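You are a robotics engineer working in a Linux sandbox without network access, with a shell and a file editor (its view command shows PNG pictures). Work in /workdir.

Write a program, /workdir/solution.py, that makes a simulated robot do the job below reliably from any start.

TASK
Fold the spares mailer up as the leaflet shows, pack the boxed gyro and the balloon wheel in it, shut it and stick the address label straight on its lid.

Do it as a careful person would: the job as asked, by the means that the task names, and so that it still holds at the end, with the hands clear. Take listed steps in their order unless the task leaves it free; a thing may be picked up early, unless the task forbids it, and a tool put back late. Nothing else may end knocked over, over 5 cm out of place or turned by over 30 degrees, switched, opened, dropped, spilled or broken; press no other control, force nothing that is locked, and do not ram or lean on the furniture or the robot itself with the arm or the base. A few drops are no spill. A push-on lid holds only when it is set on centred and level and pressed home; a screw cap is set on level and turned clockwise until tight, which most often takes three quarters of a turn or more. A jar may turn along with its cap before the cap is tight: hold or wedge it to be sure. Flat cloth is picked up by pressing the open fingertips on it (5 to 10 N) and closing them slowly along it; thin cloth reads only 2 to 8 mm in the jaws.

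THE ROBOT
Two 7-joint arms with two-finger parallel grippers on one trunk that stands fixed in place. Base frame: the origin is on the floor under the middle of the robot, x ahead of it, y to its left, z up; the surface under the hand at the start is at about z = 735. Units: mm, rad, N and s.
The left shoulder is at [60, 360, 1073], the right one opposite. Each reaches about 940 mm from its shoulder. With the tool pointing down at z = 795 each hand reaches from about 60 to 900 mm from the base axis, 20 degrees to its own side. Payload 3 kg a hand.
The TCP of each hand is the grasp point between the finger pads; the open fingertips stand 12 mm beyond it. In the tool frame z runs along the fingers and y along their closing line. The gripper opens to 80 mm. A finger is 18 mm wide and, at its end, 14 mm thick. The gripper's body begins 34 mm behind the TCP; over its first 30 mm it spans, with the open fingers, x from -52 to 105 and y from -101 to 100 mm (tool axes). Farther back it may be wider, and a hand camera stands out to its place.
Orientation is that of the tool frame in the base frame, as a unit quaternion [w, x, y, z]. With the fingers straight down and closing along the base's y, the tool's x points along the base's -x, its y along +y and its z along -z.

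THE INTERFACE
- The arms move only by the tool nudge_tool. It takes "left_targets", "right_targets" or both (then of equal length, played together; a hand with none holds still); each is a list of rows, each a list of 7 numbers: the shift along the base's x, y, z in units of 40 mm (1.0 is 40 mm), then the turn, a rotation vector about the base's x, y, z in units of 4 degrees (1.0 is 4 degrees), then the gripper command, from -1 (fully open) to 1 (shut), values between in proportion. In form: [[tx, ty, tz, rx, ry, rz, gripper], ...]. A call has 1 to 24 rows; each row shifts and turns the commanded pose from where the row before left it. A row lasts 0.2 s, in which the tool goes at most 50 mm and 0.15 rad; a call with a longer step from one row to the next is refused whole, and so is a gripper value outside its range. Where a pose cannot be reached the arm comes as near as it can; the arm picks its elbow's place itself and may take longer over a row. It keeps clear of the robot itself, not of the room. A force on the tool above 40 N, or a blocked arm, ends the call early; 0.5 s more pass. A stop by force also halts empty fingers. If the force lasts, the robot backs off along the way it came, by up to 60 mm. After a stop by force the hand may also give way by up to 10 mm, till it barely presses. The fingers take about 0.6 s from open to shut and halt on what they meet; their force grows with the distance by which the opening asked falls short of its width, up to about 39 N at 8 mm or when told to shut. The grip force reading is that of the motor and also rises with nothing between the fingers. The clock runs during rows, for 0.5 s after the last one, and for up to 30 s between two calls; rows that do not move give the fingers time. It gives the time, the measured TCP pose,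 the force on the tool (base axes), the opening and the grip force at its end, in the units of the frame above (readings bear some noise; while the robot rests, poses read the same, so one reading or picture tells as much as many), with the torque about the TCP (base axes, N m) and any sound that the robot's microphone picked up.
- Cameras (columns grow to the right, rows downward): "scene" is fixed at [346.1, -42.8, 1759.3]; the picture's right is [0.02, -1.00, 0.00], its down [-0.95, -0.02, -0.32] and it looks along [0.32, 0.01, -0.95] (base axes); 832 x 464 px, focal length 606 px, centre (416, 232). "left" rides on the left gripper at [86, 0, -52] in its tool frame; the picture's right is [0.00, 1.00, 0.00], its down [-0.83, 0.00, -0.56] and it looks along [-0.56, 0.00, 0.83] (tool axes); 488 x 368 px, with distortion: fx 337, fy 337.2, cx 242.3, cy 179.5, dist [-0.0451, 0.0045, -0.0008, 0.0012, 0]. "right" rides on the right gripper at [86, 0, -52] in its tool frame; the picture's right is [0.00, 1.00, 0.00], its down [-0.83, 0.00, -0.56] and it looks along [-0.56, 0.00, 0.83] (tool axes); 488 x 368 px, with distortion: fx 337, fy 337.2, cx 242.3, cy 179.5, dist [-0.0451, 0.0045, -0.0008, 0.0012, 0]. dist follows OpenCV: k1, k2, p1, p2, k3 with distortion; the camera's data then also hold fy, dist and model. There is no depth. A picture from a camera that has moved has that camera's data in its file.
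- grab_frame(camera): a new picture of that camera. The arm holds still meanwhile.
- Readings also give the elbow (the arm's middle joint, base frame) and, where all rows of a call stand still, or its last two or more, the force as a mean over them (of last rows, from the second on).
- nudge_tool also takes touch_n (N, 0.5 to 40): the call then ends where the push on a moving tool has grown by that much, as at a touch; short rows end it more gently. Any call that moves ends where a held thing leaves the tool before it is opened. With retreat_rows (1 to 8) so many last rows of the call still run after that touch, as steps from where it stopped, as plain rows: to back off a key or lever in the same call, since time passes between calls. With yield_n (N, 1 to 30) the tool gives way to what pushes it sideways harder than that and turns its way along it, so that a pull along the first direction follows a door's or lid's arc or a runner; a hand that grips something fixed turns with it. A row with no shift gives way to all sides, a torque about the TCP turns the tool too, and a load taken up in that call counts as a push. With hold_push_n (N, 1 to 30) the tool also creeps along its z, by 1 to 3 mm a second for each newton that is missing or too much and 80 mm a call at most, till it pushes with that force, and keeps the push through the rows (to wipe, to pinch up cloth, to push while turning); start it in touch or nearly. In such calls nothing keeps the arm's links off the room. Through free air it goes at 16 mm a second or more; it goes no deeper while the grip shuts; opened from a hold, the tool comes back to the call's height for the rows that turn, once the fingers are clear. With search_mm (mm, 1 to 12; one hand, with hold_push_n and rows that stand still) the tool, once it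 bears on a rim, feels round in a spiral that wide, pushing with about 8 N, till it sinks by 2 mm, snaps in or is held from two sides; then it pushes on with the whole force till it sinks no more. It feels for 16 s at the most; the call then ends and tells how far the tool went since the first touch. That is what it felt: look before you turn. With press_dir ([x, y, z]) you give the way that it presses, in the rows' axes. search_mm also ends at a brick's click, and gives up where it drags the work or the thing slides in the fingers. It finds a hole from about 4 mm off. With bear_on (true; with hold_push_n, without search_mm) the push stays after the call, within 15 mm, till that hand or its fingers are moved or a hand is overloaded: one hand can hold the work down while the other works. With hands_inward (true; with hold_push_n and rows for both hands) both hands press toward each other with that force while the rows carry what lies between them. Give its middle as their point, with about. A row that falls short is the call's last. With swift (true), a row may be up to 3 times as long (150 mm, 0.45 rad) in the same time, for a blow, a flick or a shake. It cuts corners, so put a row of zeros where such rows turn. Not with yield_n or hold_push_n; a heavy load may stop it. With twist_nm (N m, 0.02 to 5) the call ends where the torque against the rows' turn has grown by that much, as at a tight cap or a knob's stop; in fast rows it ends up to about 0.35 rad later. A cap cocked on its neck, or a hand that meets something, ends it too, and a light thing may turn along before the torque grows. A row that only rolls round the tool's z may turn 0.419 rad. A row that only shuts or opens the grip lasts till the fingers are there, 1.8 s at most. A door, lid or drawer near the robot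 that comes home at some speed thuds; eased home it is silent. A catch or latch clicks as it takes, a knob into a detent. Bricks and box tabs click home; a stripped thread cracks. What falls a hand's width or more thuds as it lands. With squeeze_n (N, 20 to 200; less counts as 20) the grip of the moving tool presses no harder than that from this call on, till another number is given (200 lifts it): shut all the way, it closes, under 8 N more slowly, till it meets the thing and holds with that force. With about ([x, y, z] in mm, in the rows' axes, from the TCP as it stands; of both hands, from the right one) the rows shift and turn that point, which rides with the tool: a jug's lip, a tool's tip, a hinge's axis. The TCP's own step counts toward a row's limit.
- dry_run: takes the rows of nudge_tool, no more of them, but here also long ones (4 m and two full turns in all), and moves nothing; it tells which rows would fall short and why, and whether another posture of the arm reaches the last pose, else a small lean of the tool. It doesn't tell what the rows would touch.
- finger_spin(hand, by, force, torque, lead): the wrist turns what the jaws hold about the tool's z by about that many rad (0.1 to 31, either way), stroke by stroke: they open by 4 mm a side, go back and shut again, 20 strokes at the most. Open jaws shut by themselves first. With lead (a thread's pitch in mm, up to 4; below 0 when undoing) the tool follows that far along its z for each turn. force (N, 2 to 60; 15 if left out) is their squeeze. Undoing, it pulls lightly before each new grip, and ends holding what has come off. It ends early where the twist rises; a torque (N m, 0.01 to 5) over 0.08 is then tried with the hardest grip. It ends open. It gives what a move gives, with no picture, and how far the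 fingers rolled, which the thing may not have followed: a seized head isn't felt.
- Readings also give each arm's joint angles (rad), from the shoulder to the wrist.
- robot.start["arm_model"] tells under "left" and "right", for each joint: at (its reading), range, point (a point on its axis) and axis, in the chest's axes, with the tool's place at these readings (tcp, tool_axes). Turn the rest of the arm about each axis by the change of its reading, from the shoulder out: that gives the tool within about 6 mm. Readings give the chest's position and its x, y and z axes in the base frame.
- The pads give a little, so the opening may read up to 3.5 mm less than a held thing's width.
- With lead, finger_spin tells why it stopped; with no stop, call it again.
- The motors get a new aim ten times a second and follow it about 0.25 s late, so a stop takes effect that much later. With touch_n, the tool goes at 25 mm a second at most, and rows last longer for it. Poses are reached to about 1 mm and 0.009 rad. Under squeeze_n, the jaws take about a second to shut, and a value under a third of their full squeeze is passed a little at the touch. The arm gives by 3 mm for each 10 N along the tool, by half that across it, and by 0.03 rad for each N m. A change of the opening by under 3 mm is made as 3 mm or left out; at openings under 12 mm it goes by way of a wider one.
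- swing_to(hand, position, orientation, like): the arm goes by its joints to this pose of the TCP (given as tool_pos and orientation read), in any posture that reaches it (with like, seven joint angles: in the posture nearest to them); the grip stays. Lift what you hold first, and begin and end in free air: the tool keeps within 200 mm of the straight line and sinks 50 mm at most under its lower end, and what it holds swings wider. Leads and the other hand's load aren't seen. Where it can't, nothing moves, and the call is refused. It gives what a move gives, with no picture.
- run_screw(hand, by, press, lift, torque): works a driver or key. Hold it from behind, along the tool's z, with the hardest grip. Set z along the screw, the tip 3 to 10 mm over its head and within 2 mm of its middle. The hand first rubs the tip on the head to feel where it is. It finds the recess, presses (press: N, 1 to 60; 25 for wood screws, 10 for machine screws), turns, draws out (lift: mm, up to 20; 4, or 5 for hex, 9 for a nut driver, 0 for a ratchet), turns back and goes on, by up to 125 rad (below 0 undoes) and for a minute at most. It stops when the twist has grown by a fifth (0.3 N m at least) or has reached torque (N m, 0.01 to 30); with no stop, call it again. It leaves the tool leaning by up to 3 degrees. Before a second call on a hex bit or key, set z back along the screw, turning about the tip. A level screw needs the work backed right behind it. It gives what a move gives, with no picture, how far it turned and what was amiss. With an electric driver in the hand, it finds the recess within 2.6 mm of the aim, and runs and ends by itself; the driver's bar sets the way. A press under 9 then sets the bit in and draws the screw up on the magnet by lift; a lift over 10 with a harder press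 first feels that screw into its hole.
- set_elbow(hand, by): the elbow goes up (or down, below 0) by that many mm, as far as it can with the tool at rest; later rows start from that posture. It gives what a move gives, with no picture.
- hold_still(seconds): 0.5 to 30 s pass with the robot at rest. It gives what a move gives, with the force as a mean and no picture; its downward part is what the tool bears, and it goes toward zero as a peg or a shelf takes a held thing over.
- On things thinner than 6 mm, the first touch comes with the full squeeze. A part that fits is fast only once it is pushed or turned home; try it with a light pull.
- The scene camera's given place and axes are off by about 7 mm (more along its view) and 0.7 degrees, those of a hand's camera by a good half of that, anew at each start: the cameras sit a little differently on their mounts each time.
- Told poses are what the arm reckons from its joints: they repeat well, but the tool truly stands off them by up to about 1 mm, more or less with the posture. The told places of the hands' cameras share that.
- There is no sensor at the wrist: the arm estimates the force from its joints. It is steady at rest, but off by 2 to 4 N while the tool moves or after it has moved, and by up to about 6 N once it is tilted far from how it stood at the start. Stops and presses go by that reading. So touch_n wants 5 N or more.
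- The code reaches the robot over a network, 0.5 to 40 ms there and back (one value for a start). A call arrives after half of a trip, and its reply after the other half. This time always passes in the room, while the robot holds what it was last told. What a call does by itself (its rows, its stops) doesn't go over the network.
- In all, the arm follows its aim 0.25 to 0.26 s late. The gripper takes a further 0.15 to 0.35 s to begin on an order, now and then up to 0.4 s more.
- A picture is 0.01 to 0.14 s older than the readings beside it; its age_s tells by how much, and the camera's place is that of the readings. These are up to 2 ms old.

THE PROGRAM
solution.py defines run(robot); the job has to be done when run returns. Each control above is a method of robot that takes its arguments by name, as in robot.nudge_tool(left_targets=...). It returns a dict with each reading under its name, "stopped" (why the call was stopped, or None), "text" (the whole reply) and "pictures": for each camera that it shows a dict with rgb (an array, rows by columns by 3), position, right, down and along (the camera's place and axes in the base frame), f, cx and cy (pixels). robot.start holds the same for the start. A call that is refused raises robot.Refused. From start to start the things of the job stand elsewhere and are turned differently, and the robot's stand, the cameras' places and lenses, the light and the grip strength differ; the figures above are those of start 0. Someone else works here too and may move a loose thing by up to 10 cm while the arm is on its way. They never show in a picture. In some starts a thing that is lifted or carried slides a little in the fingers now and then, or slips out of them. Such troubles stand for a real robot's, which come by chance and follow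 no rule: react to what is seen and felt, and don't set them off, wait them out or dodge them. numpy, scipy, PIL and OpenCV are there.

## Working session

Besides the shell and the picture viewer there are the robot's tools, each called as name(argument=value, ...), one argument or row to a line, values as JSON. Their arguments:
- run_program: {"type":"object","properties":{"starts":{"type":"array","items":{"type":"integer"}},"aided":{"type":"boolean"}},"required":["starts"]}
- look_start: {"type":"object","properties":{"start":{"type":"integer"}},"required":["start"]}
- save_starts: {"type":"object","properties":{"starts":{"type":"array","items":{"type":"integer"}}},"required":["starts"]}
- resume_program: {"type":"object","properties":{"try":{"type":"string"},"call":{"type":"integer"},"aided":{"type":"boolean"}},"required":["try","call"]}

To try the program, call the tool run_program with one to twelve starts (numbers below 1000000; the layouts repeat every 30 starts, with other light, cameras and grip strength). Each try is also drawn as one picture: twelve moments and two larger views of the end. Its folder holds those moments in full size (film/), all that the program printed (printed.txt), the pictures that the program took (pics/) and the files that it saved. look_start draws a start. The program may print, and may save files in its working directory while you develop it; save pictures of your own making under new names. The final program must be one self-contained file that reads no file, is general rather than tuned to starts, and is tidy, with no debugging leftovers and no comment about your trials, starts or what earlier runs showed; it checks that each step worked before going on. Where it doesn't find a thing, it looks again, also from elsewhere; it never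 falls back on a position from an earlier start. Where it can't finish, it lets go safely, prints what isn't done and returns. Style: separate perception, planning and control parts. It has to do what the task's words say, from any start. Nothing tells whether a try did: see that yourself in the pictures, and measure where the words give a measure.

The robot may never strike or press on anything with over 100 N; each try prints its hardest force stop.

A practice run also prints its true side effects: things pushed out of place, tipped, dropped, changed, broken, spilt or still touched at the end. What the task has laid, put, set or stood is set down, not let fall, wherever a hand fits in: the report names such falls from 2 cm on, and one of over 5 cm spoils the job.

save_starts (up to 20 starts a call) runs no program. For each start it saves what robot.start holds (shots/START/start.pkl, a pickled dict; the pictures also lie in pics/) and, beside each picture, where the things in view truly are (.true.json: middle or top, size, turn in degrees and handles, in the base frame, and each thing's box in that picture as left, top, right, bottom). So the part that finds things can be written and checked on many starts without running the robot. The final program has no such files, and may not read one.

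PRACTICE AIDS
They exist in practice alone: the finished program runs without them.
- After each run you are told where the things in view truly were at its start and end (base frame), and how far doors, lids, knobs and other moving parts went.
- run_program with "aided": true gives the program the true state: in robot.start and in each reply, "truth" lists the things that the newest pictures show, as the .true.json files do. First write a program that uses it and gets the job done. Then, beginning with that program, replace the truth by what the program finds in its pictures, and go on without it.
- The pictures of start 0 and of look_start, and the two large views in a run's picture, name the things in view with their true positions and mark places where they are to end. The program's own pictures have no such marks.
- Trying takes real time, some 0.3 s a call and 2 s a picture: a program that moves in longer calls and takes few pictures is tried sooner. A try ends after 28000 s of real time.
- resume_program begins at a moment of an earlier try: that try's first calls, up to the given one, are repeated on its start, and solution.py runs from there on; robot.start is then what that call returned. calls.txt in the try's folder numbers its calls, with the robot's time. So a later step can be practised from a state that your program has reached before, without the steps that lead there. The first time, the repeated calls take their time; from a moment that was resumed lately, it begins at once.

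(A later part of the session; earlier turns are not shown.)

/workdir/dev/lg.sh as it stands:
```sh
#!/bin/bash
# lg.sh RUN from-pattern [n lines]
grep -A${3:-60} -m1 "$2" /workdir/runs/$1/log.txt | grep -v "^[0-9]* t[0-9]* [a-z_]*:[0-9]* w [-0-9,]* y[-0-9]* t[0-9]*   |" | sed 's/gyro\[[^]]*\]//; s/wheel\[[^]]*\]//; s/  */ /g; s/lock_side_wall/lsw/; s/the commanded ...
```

```bash
cd /workdir; dev/lg.sh 073_start12 "== creasing the back" 30 210; echo; dev/lg.sh 073_start6 "== locking the right" 75 170; grep -h STOP runs/073_start{4,7,6}/log.txt | cut -c1-220
```

```text
== creasing the back wall after call 47
48 t78 crease_back_wall:6 lr 529,-78,748 y4 t0 | l[-1,-1,-1] w80 s20 r[0,1,2] w80 s61 
49 t80 crease_back_wall:7 r 529,-78,748 y4 t0 | l[-1,-1,0] w80 r[0,-4,19] w80 s61 
50 t81 crease_back_wall:8 r 529,-78,748 y4 t0 | l[-1,-1,0] w80 r[0,-6,25] w80 s61 
51 t83 crease_back_wall:10 l 529,-78,748 y4 t0 B=89 LBe=2 | l[1,-1,-1] w80 s27 r[0,-5,24] w80 
52 t85 crease_back_wall:10 l 529,-78,748 y4 t0 B=129 lid=-9 | l[3,3,5] w79 s25 r[1,-5,24] w80 
53 t88 crease_back_wall:10 l 529,-78,748 y4 t0 B=142 LBe=-15 lid=-28 | l[3,7,21] w79 s25 r[0,-5,24] w80 
54 t89 crease_back_wall:13 l 529,-78,748 y4 t0 B=146 LBe=-25 lid=-34 | l[2,7,25] w79 s26 r[0,-5,24] w80 
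55 t91 crease_back_wall:14 w 529,-78,748 y4 t0 LBe=-29 lid=-36 | l[1,6,23] w79 r[0,-5,24] w80 
56 t92 crease_back_wall:13 l 529,-78,748 y4 t0 B=150 LBe=-39 lid=-40 | l[1,6,27] w79 s26 r[0,-5,24] w80 
57 t93 crease_back_wall:14 w 529,-78,748 y4 t0 B=154 LBe=-54 lid=-47 | l[0,6,23] w79 r[0,-5,24] w80 
58 t103 crease_back_wall:15 w 529,-78,748 y3 t0 LBe=-58 lid=-49 | l[0,6,22] w79 r[0,-5,24] w80 
59 t105 crease_back_wall:16 l 529,-78,748 y3 t0 B=101 LBe=-26 lid=-24 | l[-2,-2,-1] w80 s28 r[0,-6,25] w80 
60 t107 crease_back_wall:16 l 529,-78,748 y3 t0 B=89 RBe=-32 | l[-1,0,-1] w80 s25 r[0,-5,25] w80 
61 t111 crease_back_wall:16 l 529,-78,748 y3 t0 | l[-2,-1,-1] w80 s4 r[1,-4,23] w80 
62 t112 crease_back_wall:17 r 528,-78,748 y4 t0 | l[-2,-1,-1] w80 r[0,1,1] w80 s60 STOP stopped in row 2 (right hand): the force on the tool passed its limit at 40 N (the readings are from after the
63 t112 crease_back_wall:17 l 528,-78,748 y4 t0 | l[-1,0,-1] w80 s4 r[0,1,1] w80 
64 t113 give_up:4 l 528,-78,748 y4 t0 | l[-1,0,-1] w80 s4 r[0,1,1] w80 
65 t114 give_up:5 l 528,-78,748 y4 t0 | l[-1,0,-1] w80 s4 r[0,1,1] w80 
66 t115 give_up:4 r 528,-78,748 y4 t0 | l[-1,0,-1] w80 r[0,1,1] w80 s60 
67 t118 give_up:5 r 528,-78,748 y4 t0 | l[-1,0,-1] w80 r[1,0,-1] w80 s58 
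END {'B': 89.4, 'F': 1.4, 'lid': -23.6, 'LBe': -25.8, 'RBe': -32.5} [([180.0, 330.0, 1375.1], [-0.038, 0.143, 0.436, 2.094, -0.079, 0.915, -1.061]), ([265.1, -531.0, 1261.2], [-1.004, 0.988, 1.773, 2.405, -1.39

== locking the right wall after call 114
115 t206 lsw:3 r 540,-123,749 y0 t0 | l[1,-1,12] w3 r[1,-2,0] w0 s58 
116 t208 lsw:3 r 540,-123,749 y0 t0 | l[0,0,12] w3 r[2,-5,2] w0 s57 
117 t213 lsw:3 r 540,-122,748 y0 t0 Ri=38 Ro=12 Rt=24 | l[-1,0,13] w3 r[0,-5,2] w0 s70 
118 t215 lsw:3 r 540,-122,748 y0 t0 Ri=25 Ro=60 Rt=16 | l[0,0,12] w3 r[2,-4,-2] w0 s70 
119 t218 lsw:3 r 540,-122,749 y0 t0 Ro=74 | l[0,0,12] w3 r[1,-4,0] w80 s71 
120 t220 lsw:3 r 540,-122,748 y0 t0 Ri=40 Ro=90 Rt=41 | l[-1,1,13] w3 r[0,-4,3] w60 s70 
121 t222 lsw:8 r 540,-122,748 y0 t0 Ri=38 Rt=56 | l[0,1,11] w3 r[0,-1,1] w55 s69 
122 t224 lsw:8 r 540,-122,748 y0 t0 Ri=49 Rt=98 | l[0,-1,11] w3 r[2,0,1] w32 s61 
123 t226 lsw:8 r 540,-122,748 y0 t0 RFe=90 Ri=62 | l[0,0,12] w3 r[0,3,6] w23 s57 
124 t227 lsw:8 r 540,-124,748 y0 t0 Ri=78 Ro=89 Rt=87 | l[0,-2,11] w3 r[-1,6,7] w19 s57 
125 t228 lsw:9 r 540,-124,748 y0 t0 | l[0,-1,11] w3 r[-2,5,7] w19 s57 
126 t229 lsw:9 w 540,-124,748 y0 t0 Ri=81 Rt=85 | l[0,-2,11] w3 r[-1,5,7] w18 
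127 t231 lsw:9 w 540,-124,748 y0 t0 Ri=82 | l[0,-2,11] w3 r[-2,4,7] w18 
128 t232 lsw:9 w 540,-124,748 y0 t0 Ri=84 Rt=83 | l[0,-2,11] w3 r[-2,4,7] w18 
129 t234 lsw:9 w 540,-124,748 y0 t0 Ri=86 | l[0,-2,11] w3 r[-2,4,8] w17 
130 t236 lsw:9 r 540,-123,749 y0 t0 Ri=109 Rt=70 | l[0,-1,12] w3 r[1,-2,0] w23 s57 
131 t237 lsw:9 r 540,-123,748 y0 t0 | l[-2,0,12] w3 r[1,-5,0] w9 s57 
132 t238 lsw:9 l 540,-123,748 y0 t0 | l[-4,2,15] w3 s15 r[1,-5,0] w9 
133 t239 lsw:9 r 540,-123,748 y0 t0 Ri=91 | l[-2,2,16] w3 r[0,1,0] w37 s63 
134 t244 lsw:9 r 540,-125,748 y0 t0 Rt=79 | l[1,-5,12] w3 r[-1,16,21] w40 s54 
135 t245 lsw:9 r 540,-125,748 y0 t0 | l[2,-6,11] w3 r[-2,16,20] w40 s54 
136 t248 lsw:9 r 539,-127,748 y-1 t0 Ri=109 Rt=70 | l[3,-8,10] w3 r[-1,18,16] w39 s49 
137 t250 lsw:9 r 539,-127,748 y-1 t0 | l[3,-8,9] w3 r[-1,14,26] w36 s56 
138 t251 lsw:9 r 539,-127,748 y-1 t0 | l[3,-9,9] w3 r[0,14,29] w36 s56 
140 t254 lsw:9 l 539,-127,748 y-1 t0 | l[2,-7,13] w3 s15 r[0,14,29] w36 
141 t256 lsw:9 r 539,-127,749 y-1 t0 | l[0,-5,16] w3 r[1,-3,-2] w36 s63 
142 t261 lsw:9 r 539,-127,748 y-1 t0 Ro=90 | l[1,-5,14] w3 r[-2,-5,32] w37 s53 
143 t262 lsw:9 r 539,-127,748 y-1 t0 | l[1,-5,14] w3 r[-2,-5,31] w38 s53 
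144 t265 lsw:9 r 539,-127,748 y-1 t0 | l[1,-6,14] w3 r[3,15,18] w39 s49 
145 t267 lsw:9 r 539,-127,748 y-1 t0 | l[1,-6,16] w3 r[1,12,24] w36 s56 
146 t268 lsw:9 r 539,-127,748 y-1 t0 | l[2,-6,14] w3 r[2,12,30] w36 s56 
147 t271 lsw:9 w 539,-127,748 y-1 t0 Ri=108 | l[2,-6,13] w3 r[1,10,32] w36 
148 t272 lsw:9 r 539,-127,749 y-1 t0 | l[0,-4,17] w3 r[2,-1,-1] w36 s63 
149 t277 lsw:9 r 540,-127,748 y-1 t0 | l[1,-5,14] w3 r[-5,-4,33] w37 s54 
150 t278 lsw:9 r 540,-127,748 y-1 t0 RFe=91 | l[1,-5,14] w3 r[-8,-6,34] w38 s53 
151 t282 lsw:9 r 540,-127,748 y-1 t0 RFe=90 | l[1,-6,14] w3 r[2,16,21] w39 s49 
152 t284 lsw:9 r 540,-127,748 y-1 t0 | l[1,-5,14] w3 r[2,14,26] w36 s55 
153 t284 lsw:9 r 540,-127,748 y-1 t0 | l[1,-7,15] w3 r[2,13,29] w36 s55 
155 t288 lsw:10 r 540,-127,749 y-1 t0 | l[0,-6,16] w3 r[0,-1,-2] w60 s56 
156 t290 lsw:12 r 540,-126,749 y0 t0 | l[0,-5,16] w3 r[1,-2,0] w80 s62 
159 t294 lsw:16 r 540,-126,748 y0 t0 | l[0,-3,18] w3 r[0,-2,0] w80 s78 
160 t298 lsw:16 r 541,-124,748 y0 t0 Ri=64 Rt=54 | l[0,-1,17] w3 r[2,-3,0] w61 s59 
161 t299 lsw:8 r 541,-124,748 y0 t0 | l[0,-1,18] w3 r[2,-5,1] w55 s55 
162 t301 lsw:8 r 541,-123,749 y0 t0 Ri=84 Rt=67 | l[1,0,18] w3 r[0,-5,0] w31 s44 
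163 t303 lsw:8 r 541,-123,749 y0 t0 B=88 Ri=89 Ro=89 Rt=75 | l[-1,1,-1] w3 r[0,-4,0] w22 s41 STOP stopped in row 5 (right hand): the held thing left the tool; 
164 t304 lsw:8 l 541,-123,749 y0 t0 | l[-1,3,17] w3 s15 r[1,-4,-1] w22 
165 t306 lsw:8 r 541,-123,748 y0 t0 | l[-1,3,17] w3 r[0,-2,0] w22 s41 
166 t307 lsw:8 r 542,-123,748 y0 t0 B=86 Ri=110 Rt=70 | l[-2,2,18] w3 r[2,-3,0] w9 s40 
167 t307 lsw:9 r 542,-123,748 y0 t0 | l[-2,1,18] w3 r[2,-4,1] w9 s40 
168 t309 lsw:9 r 541,-124,748 y0 t0 Ri=92 Rt=67 | l[-2,0,17] w3 r[0,0,0] w36 s47 
169 t314 lsw:9 r 541,-125,748 y0 t0 Ri=90 Rt=79 | l[1,-2,15] w3 r[0,15,22] w40 s38 
170 t315 lsw:9 r 541,-126,748 y0 t0 | l[2,-4,15] w3 r[0,15,23] w40 s37 
171 t318 lsw:9 r 541,-127,748 y0 t0 Ri=109 Rt=70 | l[2,-7,14] w3 r[-3,18,17] w39 s34 
172 t320 lsw:9 r 541,-128,748 y0 t0 | l[2,-6,15] w3 r[-1,14,26] w36 s39 
173 t321 lsw:9 r 541,-128,748 y0 t0 | l[2,-8,14] w3 r[-3,10,32] w36 s39 
175 t325 lsw:9 r 541,-128,749 y0 t0 | l[1,-6,16] w3 r[1,-3,-2] w36 s46 
176 t330 lsw:9 r 541,-127,748 y0 t0 Ro=90 | l[2,-6,13] w3 r[-7,-5,31] w37 s37 
177 t331 lsw:9 r 541,-127,748 y0 t0 F=89 RFe=91 | l[2,-6,15] w3 r[-7,-5,31] w38 s37 
178 t335 lsw:9 r 541,-127,748 y0 t0 RFe=90 | l[1,-6,14] w3 r[0,14,20] w39 s33 
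179 t337 lsw:9 r 541,-128,748 y0 t0 | l[2,-7,14] w3 r[0,14,27] w36 s38 
180 t338 lsw:9 r 541,-128,748 y0 t0 | l[2,-7,13] w3 r[0,12,29] w36 s38 
182 t341 lsw:9 r 541,-128,749 y0 t0 | l[1,-5,15] w3 r[0,-3,0] w36 s47 
183 t346 lsw:9 r 541,-127,748 y0 t0 | l[2,-7,14] w3 r[-8,-4,35] w36 s36 
184 t347 lsw:9 r 541,-127,748 y0 t0 RFe=91 | l[2,-6,14] w3 r[-7,-4,34] w37 s36 
185 t351 lsw:9 r 541,-127,748 y0 t0 RFe=90 | l[1,-5,14] w3 r[-1,15,18] w39 s33 
186 t353 lsw:9 r 541,-127,748 y0 t0 | l[2,-7,13] w3 r[0,14,26] w36 s38 
187 t354 lsw:9 r 541,-127,748 y0 t0 | l[2,-7,14] w3 r[-2,12,32] w36 s38 
189 t358 lsw:10 r 541,-127,749 y0 t0 | l[1,-5,15] w3 r[1,-2,0] w60 s38 
190 t360 lsw:12 r 541,-127,748 y0 t0 | l[1,-4,14] w3 r[1,-2,0] w80 s45 
116 t204 lock_side_wall:3 r 540,-122,749 y0 t0   | l[-2,1,1] w3 r[1,0,3] w0 s57  STOP stopped in row 6 (right hand): the force on the tool passed its limit at 40 N (the readings are from after the
124 t221 lock_side_wall:8 r 540,-121,748 y0 t0 RFe=91 Ri=114 Ro=88 Rt=34  | l[-2,3,0] w3 r[0,2,3] w33 s61  STOP stopped in row 6 (right hand): the held thing left the tool; the commanded pose is now the measured one
187 t342 lock_side_wall:8 l 653,-198,749 y-1 t0 LBe=90 LFe=90 Lt=26  | l[-1,1,-1] w22 s19 r[2,2,2] w3  STOP stopped in row 6 (left hand): the held thing left the tool; the commanded pose is now the measured one
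75 t133 raise_front_wall:13 r 531,-120,749 y4 t0 F=91  | l[0,-1,0] w80 r[-1,2,0] w3 s65  STOP stopped in row 1 (left hand): the force on the tool passed its limit at 40 N (the readings are from after the 
124 t228 lock_side_wall:8 r 527,-118,749 y1 t0 RBe=93 Ri=50 Rt=99  | l[0,-1,0] w2 r[-1,4,1] w30 s63  STOP stopped in row 6 (right hand): the held thing left the tool; the commanded pose is now the measured one
163 t303 lock_side_wall:8 r 541,-123,749 y0 t0 B=88 Ri=89 Ro=89 Rt=75  | l[-1,1,-1] w3 r[0,-4,0] w22 s41  STOP stopped in row 5 (right hand): the held thing left the tool; the commanded pose is now the measured one
208 t396 lock_side_wall:9 r 542,-127,748 y0 t0 Ri=97 Rt=74  | l[-1,3,2] w3 r[3,-1,1] w37 s27  STOP stopped in row 22 (right hand): the force on the tool passed its limit at 44 N (the readings are from after th
```

```bash
cd /workdir; cat dev/x1.py; cat dev/t27.py; python3 dev/t27.py 073_start6 073_start4 073_start7 072_start4 | cut -c1-400
```

```text
def _tab(hand):
    T=_D['T']; g=lambda n:[t['now'] for k,t in T.items() if k.endswith(hand+' '+n)][0]
    o,t,i=g('outer wall'),g('wall top'),g('inner wall')
    v=98+58.5*cos(o)+7*cos(o+t)+60*cos(o+t+i); z=58.5*sin(o)+7*sin(o+t)+60*sin(o+t+i)
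    return 'o%.1f t%.1f i%.1f tab v%.2f z%.2f'%(o,t,i,v,z)
def _sink(self,hand,plan):
    arms=self.arms
    v,_=plan.palm_at(arms.reached(hand))
    arms.bear_down(OTHER[hand],HOLDING_FORCE)
    def palm(z,out): return plan.at(0,v,z,36,out=out,point=(0,-13,-PALM))
    def say(x): _log('      ',x,_tab(hand),'palm v%.1f z%.1f'%plan.palm_at(arms.reached(hand)))
    say('pinched')
    arms.move(hand,Leg(palm(68,15),step=10)); say('open')
    arms.move(hand,Leg(palm(54,15),step=GENTLE)); say('down')
    for out in (5,-3,-9,-14,-19):
        arms.move(hand,Leg(palm(54,out),step=GENTLE,turn=1.5)); say(out)
    for out in (-13,-7,-1):
        arms.move(hand,Leg(palm(54,out),step=GENTLE,turn=3)); say(out)
    arms.move(hand,Leg(palm(51,-1),step=GENTLE)); say('51')
    arms.bear_down(hand,30); say('30N')
    if plan.palm_at(arms.reached(hand))[1]<LOCKED_TOP: return True
    arms.bear_down(OTHER[hand],HOLDING_FORCE)
    arms.move(hand,Leg(palm(58,8),step=GENTLE,turn=3)); say('eased')
    arms.move(hand,Leg(palm(48,8),step=GENTLE)); say('down')
    for out in (0,-5,-9,-13,-17,-21):
        arms.move(hand,Leg(palm(48,out),step=GENTLE,turn=1.5)); say(out)
    for out in (-13,-7,-1):
        arms.move(hand,Leg(palm(48,out),step=GENTLE,turn=3)); say(out)
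    arms.bear_down(hand,30); say('30N')
    if plan.palm_at(arms.reached(hand))[1]<LOCKED_TOP: return True
    raise Trouble('x')
Job.sink_tabs=_sink
# palm heights in wall presses
import pickle,sys,re,numpy as np
from scipy.spatial.transform import Rotation
for r in sys.argv[1:]:
    D=pickle.load(open(f'/workdir/runs/{r}/dev.pkl','rb')); L={}; A={}
    for l in open(f'/workdir/runs/{r}/log.txt'):
        m=re.match(r'(\d+) t',l)
        if m: A.update({k:int(v) for k,v in re.findall(r'(\w+)=(-?\d+) ',l.split('|')[0])}); L[int(m.group(1))]=dict(A)
    print(r)
    for c in D['calls']:
        if not c['where'].startswith('lock_side') or c['name']!='nudge_tool': continue
        for h in ('left','right'):
            F=c[h+'_wrist_force']
            if h+'_targets' in c['args'] and c[h+'_gripper_width']>6 and F[2]>7:
                w,x,y,z=c[h+'_orientation']; Q=Rotation.from_quat([x,y,z,w]).as_matrix(); p=np.array(c[h+'_tool_pos'])+Q@(0,0,-34); a=L[c['n']]; k=h[0].upper()
                print('  %d %s z=%.1f F=%s M=%s w=%.0f tilt=%s t=%s i=%s'%(c['n'],h[0],p[2]-748.5,np.round(F).astype(int),np.round(c[h+'_moment'],1),c[h+'_gripper_width'],np.round(np.degrees(Q[:2,2]),1),a.get(k+'t'),a.get(k+'i')))
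073_start6
  125 r z=67.1 F=[-2  5  7] M=[ 0.7  0.2 -0.2] w=19 tilt=[-0.   1.3] t=87 i=78
  134 r z=61.0 F=[-1 16 21] M=[ 0.6  0.1 -0.2] w=40 tilt=[ 0.4 -4.9] t=79 i=91
  135 r z=61.1 F=[-2 16 20] M=[ 0.6  0.1 -0.1] w=40 tilt=[ 0.2 -5.8] t=79 i=91
  136 r z=61.5 F=[-1 18 16] M=[ 0.3  0.2 -0.2] w=39 tilt=[  0.1 -18.3] t=70 i=109
  137 r z=61.3 F=[-1 14 26] M=[-0.5 -0.  -0.3] w=36 tilt=[ 0.6 -1.4] t=70 i=109
  138 r z=61.3 F=[ 0 14 29] M=[-0.4  0.  -0.3] w=36 tilt=[ 0.5 -1.3] t=70 i=109
  142 r z=62.0 F=[-2 -5 32] M=[ 0.9  0.  -0.2] w=37 tilt=[ 0.5 -5. ] t=70 i=109
  143 r z=62.1 F=[-2 -5 31] M=[ 0.9  0.  -0.1] w=38 tilt=[ 0.5 -6.1] t=70 i=109
  144 r z=61.4 F=[ 3 15 18] M=[ 0.5 -0.  -0.3] w=39 tilt=[  0.3 -17.9] t=70 i=109
  145 r z=60.9 F=[ 1 12 24] M=[-0.4 -0.3  0. ] w=36 tilt=[ 0.5 -1.3] t=70 i=109
  146 r z=60.9 F=[ 2 12 30] M=[-0.4  0.1 -0. ] w=36 tilt=[ 0.5 -1.3] t=70 i=109
  149 r z=62.2 F=[-5 -4 33] M=[ 0.6  0.1 -0.2] w=37 tilt=[ 0.7 -5.2] t=70 i=108
  150 r z=62.4 F=[-8 -6 34] M=[ 0.9 -0.2 -0.1] w=38 tilt=[ 0.5 -6.3] t=70 i=108
  151 r z=61.6 F=[ 2 16 21] M=[ 0.5 -0.  -0.3] w=39 tilt=[  0.2 -18.2] t=70 i=108
  152 r z=61.2 F=[ 2 14 26] M=[-0.4  0.1 -0.2] w=36 tilt=[ 0.5 -1.3] t=70 i=108
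  153 r z=61.2 F=[ 2 13 29] M=[-0.3  0.2 -0.2] w=36 tilt=[ 0.5 -1.1] t=70 i=108
  169 r z=60.8 F=[ 0 15 22] M=[ 0.7  0.1 -0.2] w=40 tilt=[ 0.5 -5. ] t=79 i=90
  170 r z=60.8 F=[ 0 15 23] M=[ 0.6  0.4 -0. ] w=40 tilt=[ 0.3 -6.2] t=79 i=90
  171 r z=61.5 F=[-3 18 17] M=[ 0.4  0.  -0.2] w=39 tilt=[  0.5 -18.4] t=70 i=109
  172 r z=61.3 F=[-1 14 26] M=[-0.3 -0.1 -0.2] w=36 tilt=[ 0.6 -1.1] t=70 i=109
  173 r z=61.2 F=[-3 10 32] M=[-0.2 -0.1 -0.2] w=36 tilt=[ 0.6 -1. ] t=70 i=109
  176 r z=62.2 F=[-7 -5 31] M=[ 0.8  0.1 -0.1] w=37 tilt=[ 0.8 -5.4] t=70 i=109
  177 r z=62.5 F=[-7 -5 31] M=[ 1.1  0.1 -0. ] w=38 tilt=[ 0.7 -6.5] t=70 i=109
  178 r z=61.7 F=[ 0 14 20] M=[ 0.8  0.2 -0.2] w=39 tilt=[  0.4 -18.3] t=70 i=109
  179 r z=60.9 F=[ 0 14 27] M=[-0.4  0.1 -0.1] w=36 tilt=[ 0.7 -1.6] t=70 i=109
  180 r z=60.9 F=[ 0 12 29] M=[-0.3  0.1 -0.1] w=36 tilt=[ 0.7 -1.6] t=70 i=109
  183 r z=62.1 F=[-8 -4 35] M=[ 0.6 -0.1 -0. ] w=36 tilt=[ 0.8 -5.4] t=70 i=109
  184 r z=62.4 F=[-7 -4 34] M=[ 0.8 -0.1 -0. ] w=37 tilt=[ 0.8 -6.5] t=70 i=109
  185 r z=61.6 F=[-1 15 18] M=[ 0.6  0.3 -0.1] w=39 tilt=[  0.6 -18.4] t=70 i=109
  186 r z=61.3 F=[ 0 14 26] M=[-0.4  0.1 -0.1] w=36 tilt=[ 0.7 -1.6] t=70 i=109
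  187 r z=61.2 F=[-2 12 32] M=[-0.4 -0.  -0.2] w=36 tilt=[ 0.6 -1.5] t=70 i=109
  201 r z=60.2 F=[-5 16 26] M=[ 0.8  0.2 -0.1] w=40 tilt=[ 0.6 -4.8] t=84 i=82
  202 r z=60.2 F=[-4 16 27] M=[ 0.9  0.2 -0.1] w=40 tilt=[ 0.6 -6.1] t=84 i=82
  203 r z=60.9 F=[-1 18 21] M=[ 0.8  0.4 -0.3] w=39 tilt=[  0.5 -18.2] t=70 i=106
  204 r z=61.1 F=[-1 16 33] M=[-0.4  0.2 -0.4] w=36 tilt=[ 0.7 -1.8] t=70 i=106
  205 r z=61.2 F=[ 0 17 30] M=[-0.5  0.2 -0.3] w=36 tilt=[ 0.7 -1.8] t=70 i=106
  210 r z=61.6 F=[-3  6 34] M=[1.1 0.4 0.1] w=40 tilt=[ 0.6 -6.4] t=72 i=100
  211 r z=61.2 F=[ 0 19 18] M=[ 0.3  0.  -0. ] w=39 tilt=[  0.5 -18.9] t=70 i=108
  212 r z=61.1 F=[ 0 16 30] M=[-0.4  0.1 -0. ] w=36 tilt=[ 0.5 -1.8] t=70 i=108
  215 r z=60.2 F=[ 0 15 24] M=[ 0.7  0.2 -0.1] w=40 tilt=[ 0.2 -5.2] t=85 i=81
  216 r z=60.3 F=[-1 15 24] M=[ 0.8 -0.1 -0.2] w=40 tilt=[ 0.3 -6.3] t=85 i=83
  217 r z=61.4 F=[ 2 17 20] M=[ 0.4  0.2 -0.2] w=39 tilt=[  0.4 -18.4] t=70 i=107
  218 r z=61.1 F=[ 0 17 30] M=[-0.8  0.1 -0.1] w=37 tilt=[ 0.6 -1.9] t=70 i=107
073_start4
  132 r z=61.0 F=[ 1 15 26] M=[0.5 0.1 0. ] w=39 tilt=[ 0.5 -3.7] t=77 i=93
  133 r z=61.4 F=[-1 15 24] M=[ 0.4  0.1 -0. ] w=39 tilt=[ 0.5 -6.2] t=74 i=97
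  134 r z=60.7 F=[-4 18 15] M=[0.3 0.  0.2] w=39 tilt=[  0.5 -17.9] t=84 i=97
  135 r z=59.5 F=[-2 13 24] M=[-0.6 -0.1  0.2] w=36 tilt=[ 0.5 -1. ] t=84 i=94
  136 r z=59.0 F=[ 0 14 27] M=[-0.7  0.   0.1] w=36 tilt=[ 0.3 -1. ] t=90 i=90
  195 l z=62.4 F=[-4 -6 17] M=[-0.6 -0.  -0.1] w=38 tilt=[0.8 5. ] t=71 i=102
  196 l z=62.4 F=[-2 -8 16] M=[-0.6 -0.2 -0. ] w=38 tilt=[0.5 6.3] t=71 i=104
  197 l z=61.4 F=[ -2 -14   9] M=[-0.4 -0.   0. ] w=38 tilt=[ 0.4 18.2] t=81 i=100
  198 l z=60.6 F=[-4 -8 14] M=[ 0.  -0.  -0.1] w=36 tilt=[0.7 0.8] t=81 i=100
  199 l z=59.6 F=[-8 -4 21] M=[-0.1 -0.1 -0.1] w=36 tilt=[0.7 0.6] t=87 i=93
  200 l z=59.4 F=[-10  -4  25] M=[-0.1 -0.1 -0.1] w=36 tilt=[0.8 0.5] t=90 i=90
  201 l z=59.3 F=[-12  -2  30] M=[-0.2 -0.1 -0.1] w=36 tilt=[0.8 0.3] t=90 i=90
073_start7
  127 r z=69.1 F=[-2  1 13] M=[0.2 0.1 0.1] w=22 tilt=[0.2 0.3] t=99 i=62
  128 r z=69.2 F=[-5 -2 15] M=[-0.1 -0.3  0. ] w=9 tilt=[ 0.1 -0.1] t=71 i=109
  129 r z=69.2 F=[-4  0 14] M=[-0.1 -0.4 -0.1] w=9 tilt=[0.1 0. ] t=71 i=109
  132 r z=60.8 F=[-3 21 25] M=[ 0.5 -0.   0.1] w=38 tilt=[ 0.3 -5. ] t=80 i=88
  133 r z=61.2 F=[-2 19 22] M=[0.5 0.1 0. ] w=38 tilt=[ 0.6 -6.3] t=78 i=91
  134 r z=61.6 F=[-1 20 18] M=[0.2 0.4 0.1] w=37 tilt=[  0.4 -18.2] t=70 i=109
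  135 r z=61.3 F=[-4 18 26] M=[-0.5 -0.1  0.2] w=36 tilt=[ 0.6 -1.5] t=70 i=109
  136 r z=61.3 F=[-4 17 29] M=[-0.5 -0.1  0.2] w=36 tilt=[ 0.6 -1.5] t=70 i=109
  140 r z=62.1 F=[-5 -1 32] M=[ 0.9 -0.1  0.1] w=37 tilt=[ 0.5 -4.6] t=70 i=109
  141 r z=62.2 F=[-8 -2 34] M=[ 0.9 -0.2  0.2] w=37 tilt=[ 0.6 -6.2] t=70 i=109
  142 r z=60.3 F=[-1 20 20] M=[0.3 0.1 0.1] w=37 tilt=[  0.5 -18.4] t=83 i=97
  143 r z=59.2 F=[-3 15 24] M=[-0.5 -0.2  0.2] w=36 tilt=[ 0.4 -1.3] t=90 i=89
  144 r z=59.1 F=[-1 14 28] M=[-0.5 -0.2  0.2] w=36 tilt=[ 0.5 -1.4] t=90 i=89
  196 l z=69.2 F=[-6  3 11] M=[-0.2  0.1 -0.1] w=22 tilt=[ 0.  -0.6] t=99 i=63
  197 l z=70.0 F=[-5 10 12] M=[ 0.6  0.4 -0.5] w=9 tilt=[ 0.1 -1.1] t=70 i=111
  198 l z=69.5 F=[-3  2 10] M=[ 0.2  0.2 -0.1] w=9 tilt=[-0.   0.1] t=77 i=103
  201 l z=60.4 F=[  0 -14  14] M=[-0.5  0.1  0.1] w=37 tilt=[0.5 3.8] t=79 i=89
  202 l z=60.7 F=[ -1 -15  14] M=[-0.7  0.   0.2] w=38 tilt=[0.4 6.2] t=78 i=92
  203 l z=60.3 F=[  0 -15   9] M=[-0.5  0.1 -0.1] w=37 tilt=[ 0.1 18. ] t=80 i=100
  204 l z=59.5 F=[-2 -8 14] M=[ 0.2  0.  -0. ] w=36 tilt=[0.5 0.8] t=82 i=97
  205 l z=58.4 F=[-6 -7 20] M=[ 0.  -0.  -0.1] w=36 tilt=[0.6 0.6] t=90 i=89
  206 l z=58.3 F=[-10  -3  28] M=[-0.1 -0.1 -0.1] w=36 tilt=[0.8 0.5] t=90 i=89
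072_start4
  138 r z=61.2 F=[-3 12 24] M=[ 0.6 -0.  -0. ] w=39 tilt=[ 0.4 -5. ] t=76 i=94
  139 r z=61.5 F=[-2 16 24] M=[ 0.5 -0.   0. ] w=39 tilt=[ 0.4 -6.5] t=74 i=97
  140 r z=60.8 F=[-2 16 15] M=[ 0.5 -0.1  0.1] w=39 tilt=[  0.3 -18.3] t=82 i=97
  141 r z=59.8 F=[ 0 14 25] M=[-0.6  0.1  0.1] w=36 tilt=[ 0.5 -1.1] t=82 i=97
  142 r z=59.3 F=[-2 13 28] M=[-0.6  0.   0.1] w=36 tilt=[ 0.5 -1.1] t=89 i=92
  221 l z=60.3 F=[ -2 -11  14] M=[-0.3  0.   0. ] w=39 tilt=[0.6 3.8] t=85 i=81
  222 l z=60.7 F=[ -1 -13  14] M=[-0.4  0.1  0. ] w=39 tilt=[0.7 6.4] t=82 i=85
  223 l z=62.3 F=[ -4 -15  12] M=[-0.4  0.  -0.1] w=39 tilt=[ 0.7 18. ] t=71 i=103
  224 l z=61.4 F=[-6 -9 17] M=[ 0.2 -0.1 -0. ] w=36 tilt=[0.7 1.1] t=71 i=103
  225 l z=61.4 F=[-9 -6 25] M=[ 0.2 -0.1 -0.1] w=36 tilt=[0.8 0.9] t=71 i=103
  226 l z=61.3 F=[-10  -4  27] M=[ 0.1 -0.2 -0.1] w=36 tilt=[0.9 0.8] t=71 i=101
  227 l z=61.3 F=[-11  -4  29] M=[ 0.1 -0.2 -0.1] w=36 tilt=[0.9 0.8] t=71 i=101
  231 l z=61.8 F=[-8  6 24] M=[-0.6 -0.1 -0.2] w=37 tilt=[0.7 4. ] t=71 i=99
  232 l z=62.0 F=[-2  0 19] M=[-0.7  0.1 -0.2] w=38 tilt=[0.7 6.5] t=71 i=99
  233 l z=61.4 F=[  2 -14  12] M=[-0.5  0.1 -0. ] w=39 tilt=[ 0.7 18.1] t=71 i=103
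  234 l z=61.6 F=[-6 -8 18] M=[ 0.1  0.  -0.1] w=36 tilt=[0.9 1.3] t=71 i=103
  235 l z=61.6 F=[-7 -5 25] M=[ 0.   0.1 -0.1] w=36 tilt=[1. 1.] t=71 i=103
  236 l z=61.5 F=[-8 -5 27] M=[-0.   0.1 -0.1] w=36 tilt=[1.  0.9] t=71 i=101
  237 l z=61.5 F=[-8 -4 29] M=[-0.   0.1 -0.1] w=36 tilt=[1.  0.9] t=71 i=101
  240 l z=61.9 F=[-6  6 23] M=[-0.5 -0.1 -0.1] w=37 tilt=[1.1 4.2] t=71 i=101
  241 l z=62.1 F=[-5  4 21] M=[-0.7  0.1 -0.2] w=37 tilt=[0.7 6.5] t=71 i=101
  242 l z=60.6 F=[  1 -13  12] M=[-0.4  0.  -0. ] w=38 tilt=[ 0.8 18.3] t=71 i=103
  243 l z=61.4 F=[-7 -9 20] M=[ 0.3 -0.1 -0.1] w=36 tilt=[0.8 1.1] t=71 i=103
  244 l z=61.4 F=[-8 -7 26] M=[ 0.3 -0.1 -0.1] w=36 tilt=[0.9 1. ] t=71 i=102
  245 l z=61.3 F=[-9 -6 28] M=[ 0.2 -0.1 -0.1] w=36 tilt=[1. 1.] t=71 i=102
```

```bash
cd /workdir; ls runs/073_start6 runs/073_start6/pics | tr '\n' ' '; for r in 073_start4 073_start7; do echo; echo == $r; dev/lg.sh $r "== locking the right" 24 150 | tail -17; dev/lg.sh $r "== locking the left" 26 150 | tail -18; done
```

```text
runs/073_start6: calls.txt dev.pkl film film.png log.txt pics printed.txt solution.py  runs/073_start6/pics: 000_left.json 000_left.png 000_right.json 000_right.png 000_scene.json 000_scene.png 003_left.json 003_left.png 004_right.json 004_right.png 008_left.json 008_left.png 009_right.json 009_right.png 012_left.json 012_left.png 013_right.json 013_right.png 017_left.json 017_left.png 018_right.json 018_right.png 023_left.json 023_left.png 024_right.json 024_right.png 033_left.json 033_left.png 034_right.json 034_right.png 056_left.json 056_left.png 057_right.json 057_right.png 079_left.json 079_left.png 080_right.json 080_right.png 109_right.json 109_right.png 112_right.json 112_right.png 139_right.json 139_right.png 188_right.json 188_right.png 226_right.json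 226_right.png 260_right.json 260_right.png 
== 073_start4
121 t216 lsw:3 r 539,-122,748 y0 t0 Ro=72 | l[-1,6,10] w3 r[0,-2,1] w80 s70 
122 t218 lsw:3 r 539,-122,748 y0 t0 B=88 Ri=57 Ro=90 Rt=27 | l[-1,5,11] w3 r[1,0,5] w61 s70 
123 t219 lsw:8 r 539,-122,748 y0 t0 Ri=60 Rt=37 | l[-2,5,11] w3 r[1,0,6] w56 s69 
124 t221 lsw:8 r 540,-121,748 y0 t0 RFe=91 Ri=114 Ro=88 Rt=34 | l[-2,3,0] w3 r[0,2,3] w33 s61 STOP stopped in row 6 (right hand): the held thing left 
125 t223 lsw:8 l 540,-121,748 y0 t0 | l[-3,6,11] w3 s16 r[1,2,2] w33 
126 t223 lsw:8 r 540,-121,748 y0 t0 | l[-2,6,11] w3 r[0,1,2] w33 s61 
127 t225 lsw:8 r 540,-122,748 y0 t0 Ri=131 Ro=90 | l[-2,4,9] w3 r[1,2,1] w20 s56 
128 t226 lsw:8 r 540,-123,748 y0 t0 Ri=127 Rt=47 | l[-1,3,10] w3 r[1,4,1] w12 s56 
129 t227 lsw:9 r 540,-123,748 y0 t0 Ri=125 Rt=53 | l[-1,3,10] w3 r[0,1,1] w10 s56 
130 t228 lsw:9 l 540,-123,749 y0 t0 Ri=122 Rt=57 | l[-2,4,14] w3 s16 r[1,-2,1] w9 
131 t229 lsw:9 r 539,-123,748 y0 t0 Ri=115 Ro=89 Rt=43 | l[-2,2,14] w3 r[1,2,0] w36 s64 
132 t234 lsw:9 r 540,-124,748 y0 t0 Ri=93 Rt=77 | l[-1,1,13] w3 r[1,15,26] w39 s54 
133 t235 lsw:9 r 540,-124,748 y0 t0 Ri=97 Rt=74 | l[-1,-1,12] w3 r[-1,15,24] w39 s53 
134 t239 lsw:9 r 539,-125,748 y0 t0 Rt=84 | l[0,-3,11] w3 r[-4,18,15] w39 s49 
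135 t241 lsw:9 r 539,-126,748 y0 t0 Ri=94 | l[1,-6,11] w3 r[-2,13,24] w36 s56 
136 t242 lsw:9 r 539,-126,748 y0 t0 Ri=90 Rt=90 | l[1,-6,10] w3 r[0,14,27] w36 s55 
138 t246 lsw:10 r 539,-125,748 y0 t0 | l[-2,1,14] w3 r[0,1,1] w60 s56 
185 t337 lsw:8 l 652,-199,748 y0 t0 Li=77 | l[-1,1,1] w55 s30 r[2,-1,11] w3 
186 t339 lsw:8 l 652,-200,748 y-1 t0 LFe=93 Li=132 Lt=17 | l[-2,1,1] w30 s22 r[2,-2,11] w3 
187 t342 lsw:8 l 653,-198,749 y-1 t0 LBe=90 LFe=90 Lt=26 | l[-1,1,-1] w22 s19 r[2,2,2] w3 STOP stopped in row 6 (left hand): the held thing left the t
188 t343 lsw:8 r 652,-198,748 y-1 t0 | l[-3,1,-1] w22 r[4,0,8] w3 s66 
189 t344 lsw:8 l 651,-198,748 y-1 t0 | l[-1,0,3] w22 s19 r[4,0,8] w3 
190 t345 lsw:8 l 650,-197,748 y0 t0 Li=130 Lt=40 | l[-3,1,3] w14 s19 r[2,2,8] w3 
191 t346 lsw:9 l 651,-197,748 y0 t0 Li=128 Lt=46 | l[-4,3,3] w12 s19 r[2,1,9] w3 
192 t347 lsw:9 w 651,-198,748 y-1 t0 Li=124 Lt=54 | l[-2,4,1] w9 r[4,1,8] w3 
193 t348 lsw:9 r 651,-198,748 y-1 t0 Li=122 Lt=57 | l[-1,4,1] w9 r[2,0,16] w3 s66 
194 t350 lsw:9 l 650,-197,748 y0 t0 Li=119 Lt=40 | l[0,-1,-1] w36 s25 r[1,-1,16] w3 
195 t355 lsw:9 l 650,-197,748 y-1 t0 Li=102 Lt=71 | l[-4,-6,17] w38 s16 r[3,1,15] w3 
196 t356 lsw:9 l 650,-197,748 y-1 t0 Li=104 | l[-2,-8,16] w38 s15 r[2,1,15] w3 
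197 t359 lsw:9 l 649,-193,748 y0 t0 Li=100 Lt=81 | l[-2,-14,9] w38 s12 r[3,7,14] w3 
198 t361 lsw:9 l 649,-193,748 y0 t0 | l[-4,-8,14] w36 s17 r[3,6,13] w3 
199 t362 lsw:9 l 649,-193,748 y0 t0 Li=93 Lt=87 | l[-8,-4,21] w36 s17 r[3,6,14] w3 
200 t363 lsw:9 l 650,-193,748 y0 t0 Li=90 Lt=90 | l[-10,-4,25] w36 s17 r[4,7,12] w3 
201 t364 lsw:9 l 650,-193,748 y0 t0 | l[-12,-2,30] w36 s17 r[5,7,12] w3 
203 t368 lsw:10 l 649,-194,748 y0 t0 | l[-1,1,-1] w60 s18 r[2,4,14] w3 

== 073_start7
123 t226 lsw:8 r 527,-119,748 y1 t0 Ri=40 Rt=54 | l[0,1,11] w2 r[-2,3,1] w55 s72 
124 t228 lsw:8 r 527,-118,749 y1 t0 RBe=93 Ri=50 Rt=99 | l[0,-1,0] w2 r[-1,4,1] w30 s63 STOP stopped in row 6 (right hand): the held thing left the to
125 t230 lsw:8 l 527,-118,748 y1 t0 | l[-1,2,10] w2 s14 r[-1,2,1] w30 
126 t231 lsw:8 r 526,-119,748 y0 t0 | l[0,2,10] w2 r[2,4,3] w30 s63 
127 t232 lsw:8 r 526,-119,748 y0 t0 RBe=89 RFe=90 Ri=62 | l[1,0,9] w2 r[-2,1,13] w22 s59 
128 t234 lsw:8 r 526,-120,748 y0 t0 Ri=109 Rt=71 | l[1,-2,8] w2 r[-5,-2,15] w9 s59 
129 t235 lsw:9 r 526,-119,748 y0 t0 | l[1,-2,10] w2 r[-4,0,14] w9 s59 
130 t236 lsw:9 l 526,-119,748 y1 t0 | l[-1,0,14] w2 s15 r[-4,-1,15] w9 
131 t236 lsw:9 r 526,-120,749 y0 t0 Ri=88 Ro=88 | l[-1,1,14] w2 r[-1,2,0] w36 s66 
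132 t242 lsw:9 r 526,-122,748 y0 t0 Rt=80 | l[1,-6,12] w2 r[-3,21,25] w38 s56 
133 t243 lsw:9 r 526,-123,748 y0 t0 B=88 Ri=91 Rt=78 | l[2,-9,12] w2 r[-2,19,22] w38 s56 
134 t246 lsw:9 r 526,-124,748 y0 t0 Ri=109 Rt=70 | l[1,-12,10] w2 r[-1,20,18] w37 s51 
135 t248 lsw:9 r 526,-124,748 y0 t0 | l[2,-12,10] w2 r[-4,18,26] w36 s57 
136 t249 lsw:9 r 526,-124,748 y0 t0 | l[2,-12,10] w2 r[-4,17,29] w36 s57 
138 t252 lsw:9 l 526,-124,748 y0 t0 | l[0,-11,15] w2 s15 r[-4,16,29] w36 
139 t253 lsw:9 r 526,-123,749 y0 t0 | l[-1,-5,18] w2 r[0,2,0] w36 s65 
140 t258 lsw:9 r 527,-122,748 y0 t0 RBe=91 RFe=91 Ro=90 | l[0,-4,16] w2 r[-5,-1,32] w37 s56 
193 t363 lsw:3 l 653,-192,748 y1 t0 Li=29 Lo=90 Lt=52 | l[0,0,3] w60 s32 r[-1,-2,14] w2 
194 t364 lsw:8 l 653,-192,748 y1 t0 Li=25 Lt=68 | l[-1,1,1] w55 s32 r[-1,-1,13] w2 
195 t366 lsw:8 l 653,-194,748 y0 t0 LFe=94 Li=59 Lt=99 | l[1,4,1] w24 s23 r[-1,-2,14] w2 
196 t368 lsw:8 l 653,-192,748 y0 t0 LBe=90 LFe=90 Li=63 | l[-6,3,11] w22 s20 r[0,2,13] w2 
197 t369 lsw:8 l 653,-193,749 y0 t0 Li=111 Lt=70 | l[-5,10,12] w9 s20 r[-1,-3,16] w3 
198 t370 lsw:9 l 653,-192,748 y0 t0 Li=103 Lt=77 | l[-3,2,10] w9 s19 r[0,1,13] w2 
199 t371 lsw:9 r 653,-192,748 y0 t0 | l[-2,2,9] w9 r[0,0,16] w2 s68 
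200 t372 lsw:9 l 653,-192,748 y0 t0 Li=91 Lo=88 Lt=69 | l[0,-1,-1] w36 s25 r[-1,0,17] w2 
201 t378 lsw:9 l 653,-189,748 y1 t0 Li=89 Lt=79 | l[0,-14,14] w37 s17 r[2,6,14] w2 
202 t378 lsw:9 l 653,-189,748 y1 t0 Li=92 Lt=78 | l[-1,-15,14] w38 s16 r[1,5,14] w2 
203 t382 lsw:9 l 652,-188,748 y1 t0 Li=100 Lt=80 | l[0,-15,9] w37 s12 r[0,9,13] w3 
204 t384 lsw:9 l 652,-187,748 y1 t0 Li=97 Lt=82 | l[-2,-8,14] w36 s19 r[1,9,13] w3 
205 t385 lsw:9 l 652,-187,748 y1 t0 Li=89 Lt=90 | l[-6,-7,20] w36 s19 r[1,9,13] w3 
206 t386 lsw:9 l 652,-187,748 y1 t0 | l[-10,-3,28] w36 s19 r[2,9,12] w3 
208 t390 lsw:10 l 652,-188,748 y1 t0 | l[-1,0,-1] w60 s19 r[-3,6,15] w3 
209 t392 lsw:12 l 652,-189,749 y1 t0 | l[0,0,0] w80 s20 r[-2,6,15] w3 
212 t394 give_up:4 l 652,-189,749 y1 t0 | l[-1,0,0] w80 s20 r[-2,5,15] w3 
213 t395 give_up:5 l 652,-189,749 y1 t0 | l[-1,0,-1] w80 s19 r[-2,4,16] w3 
```

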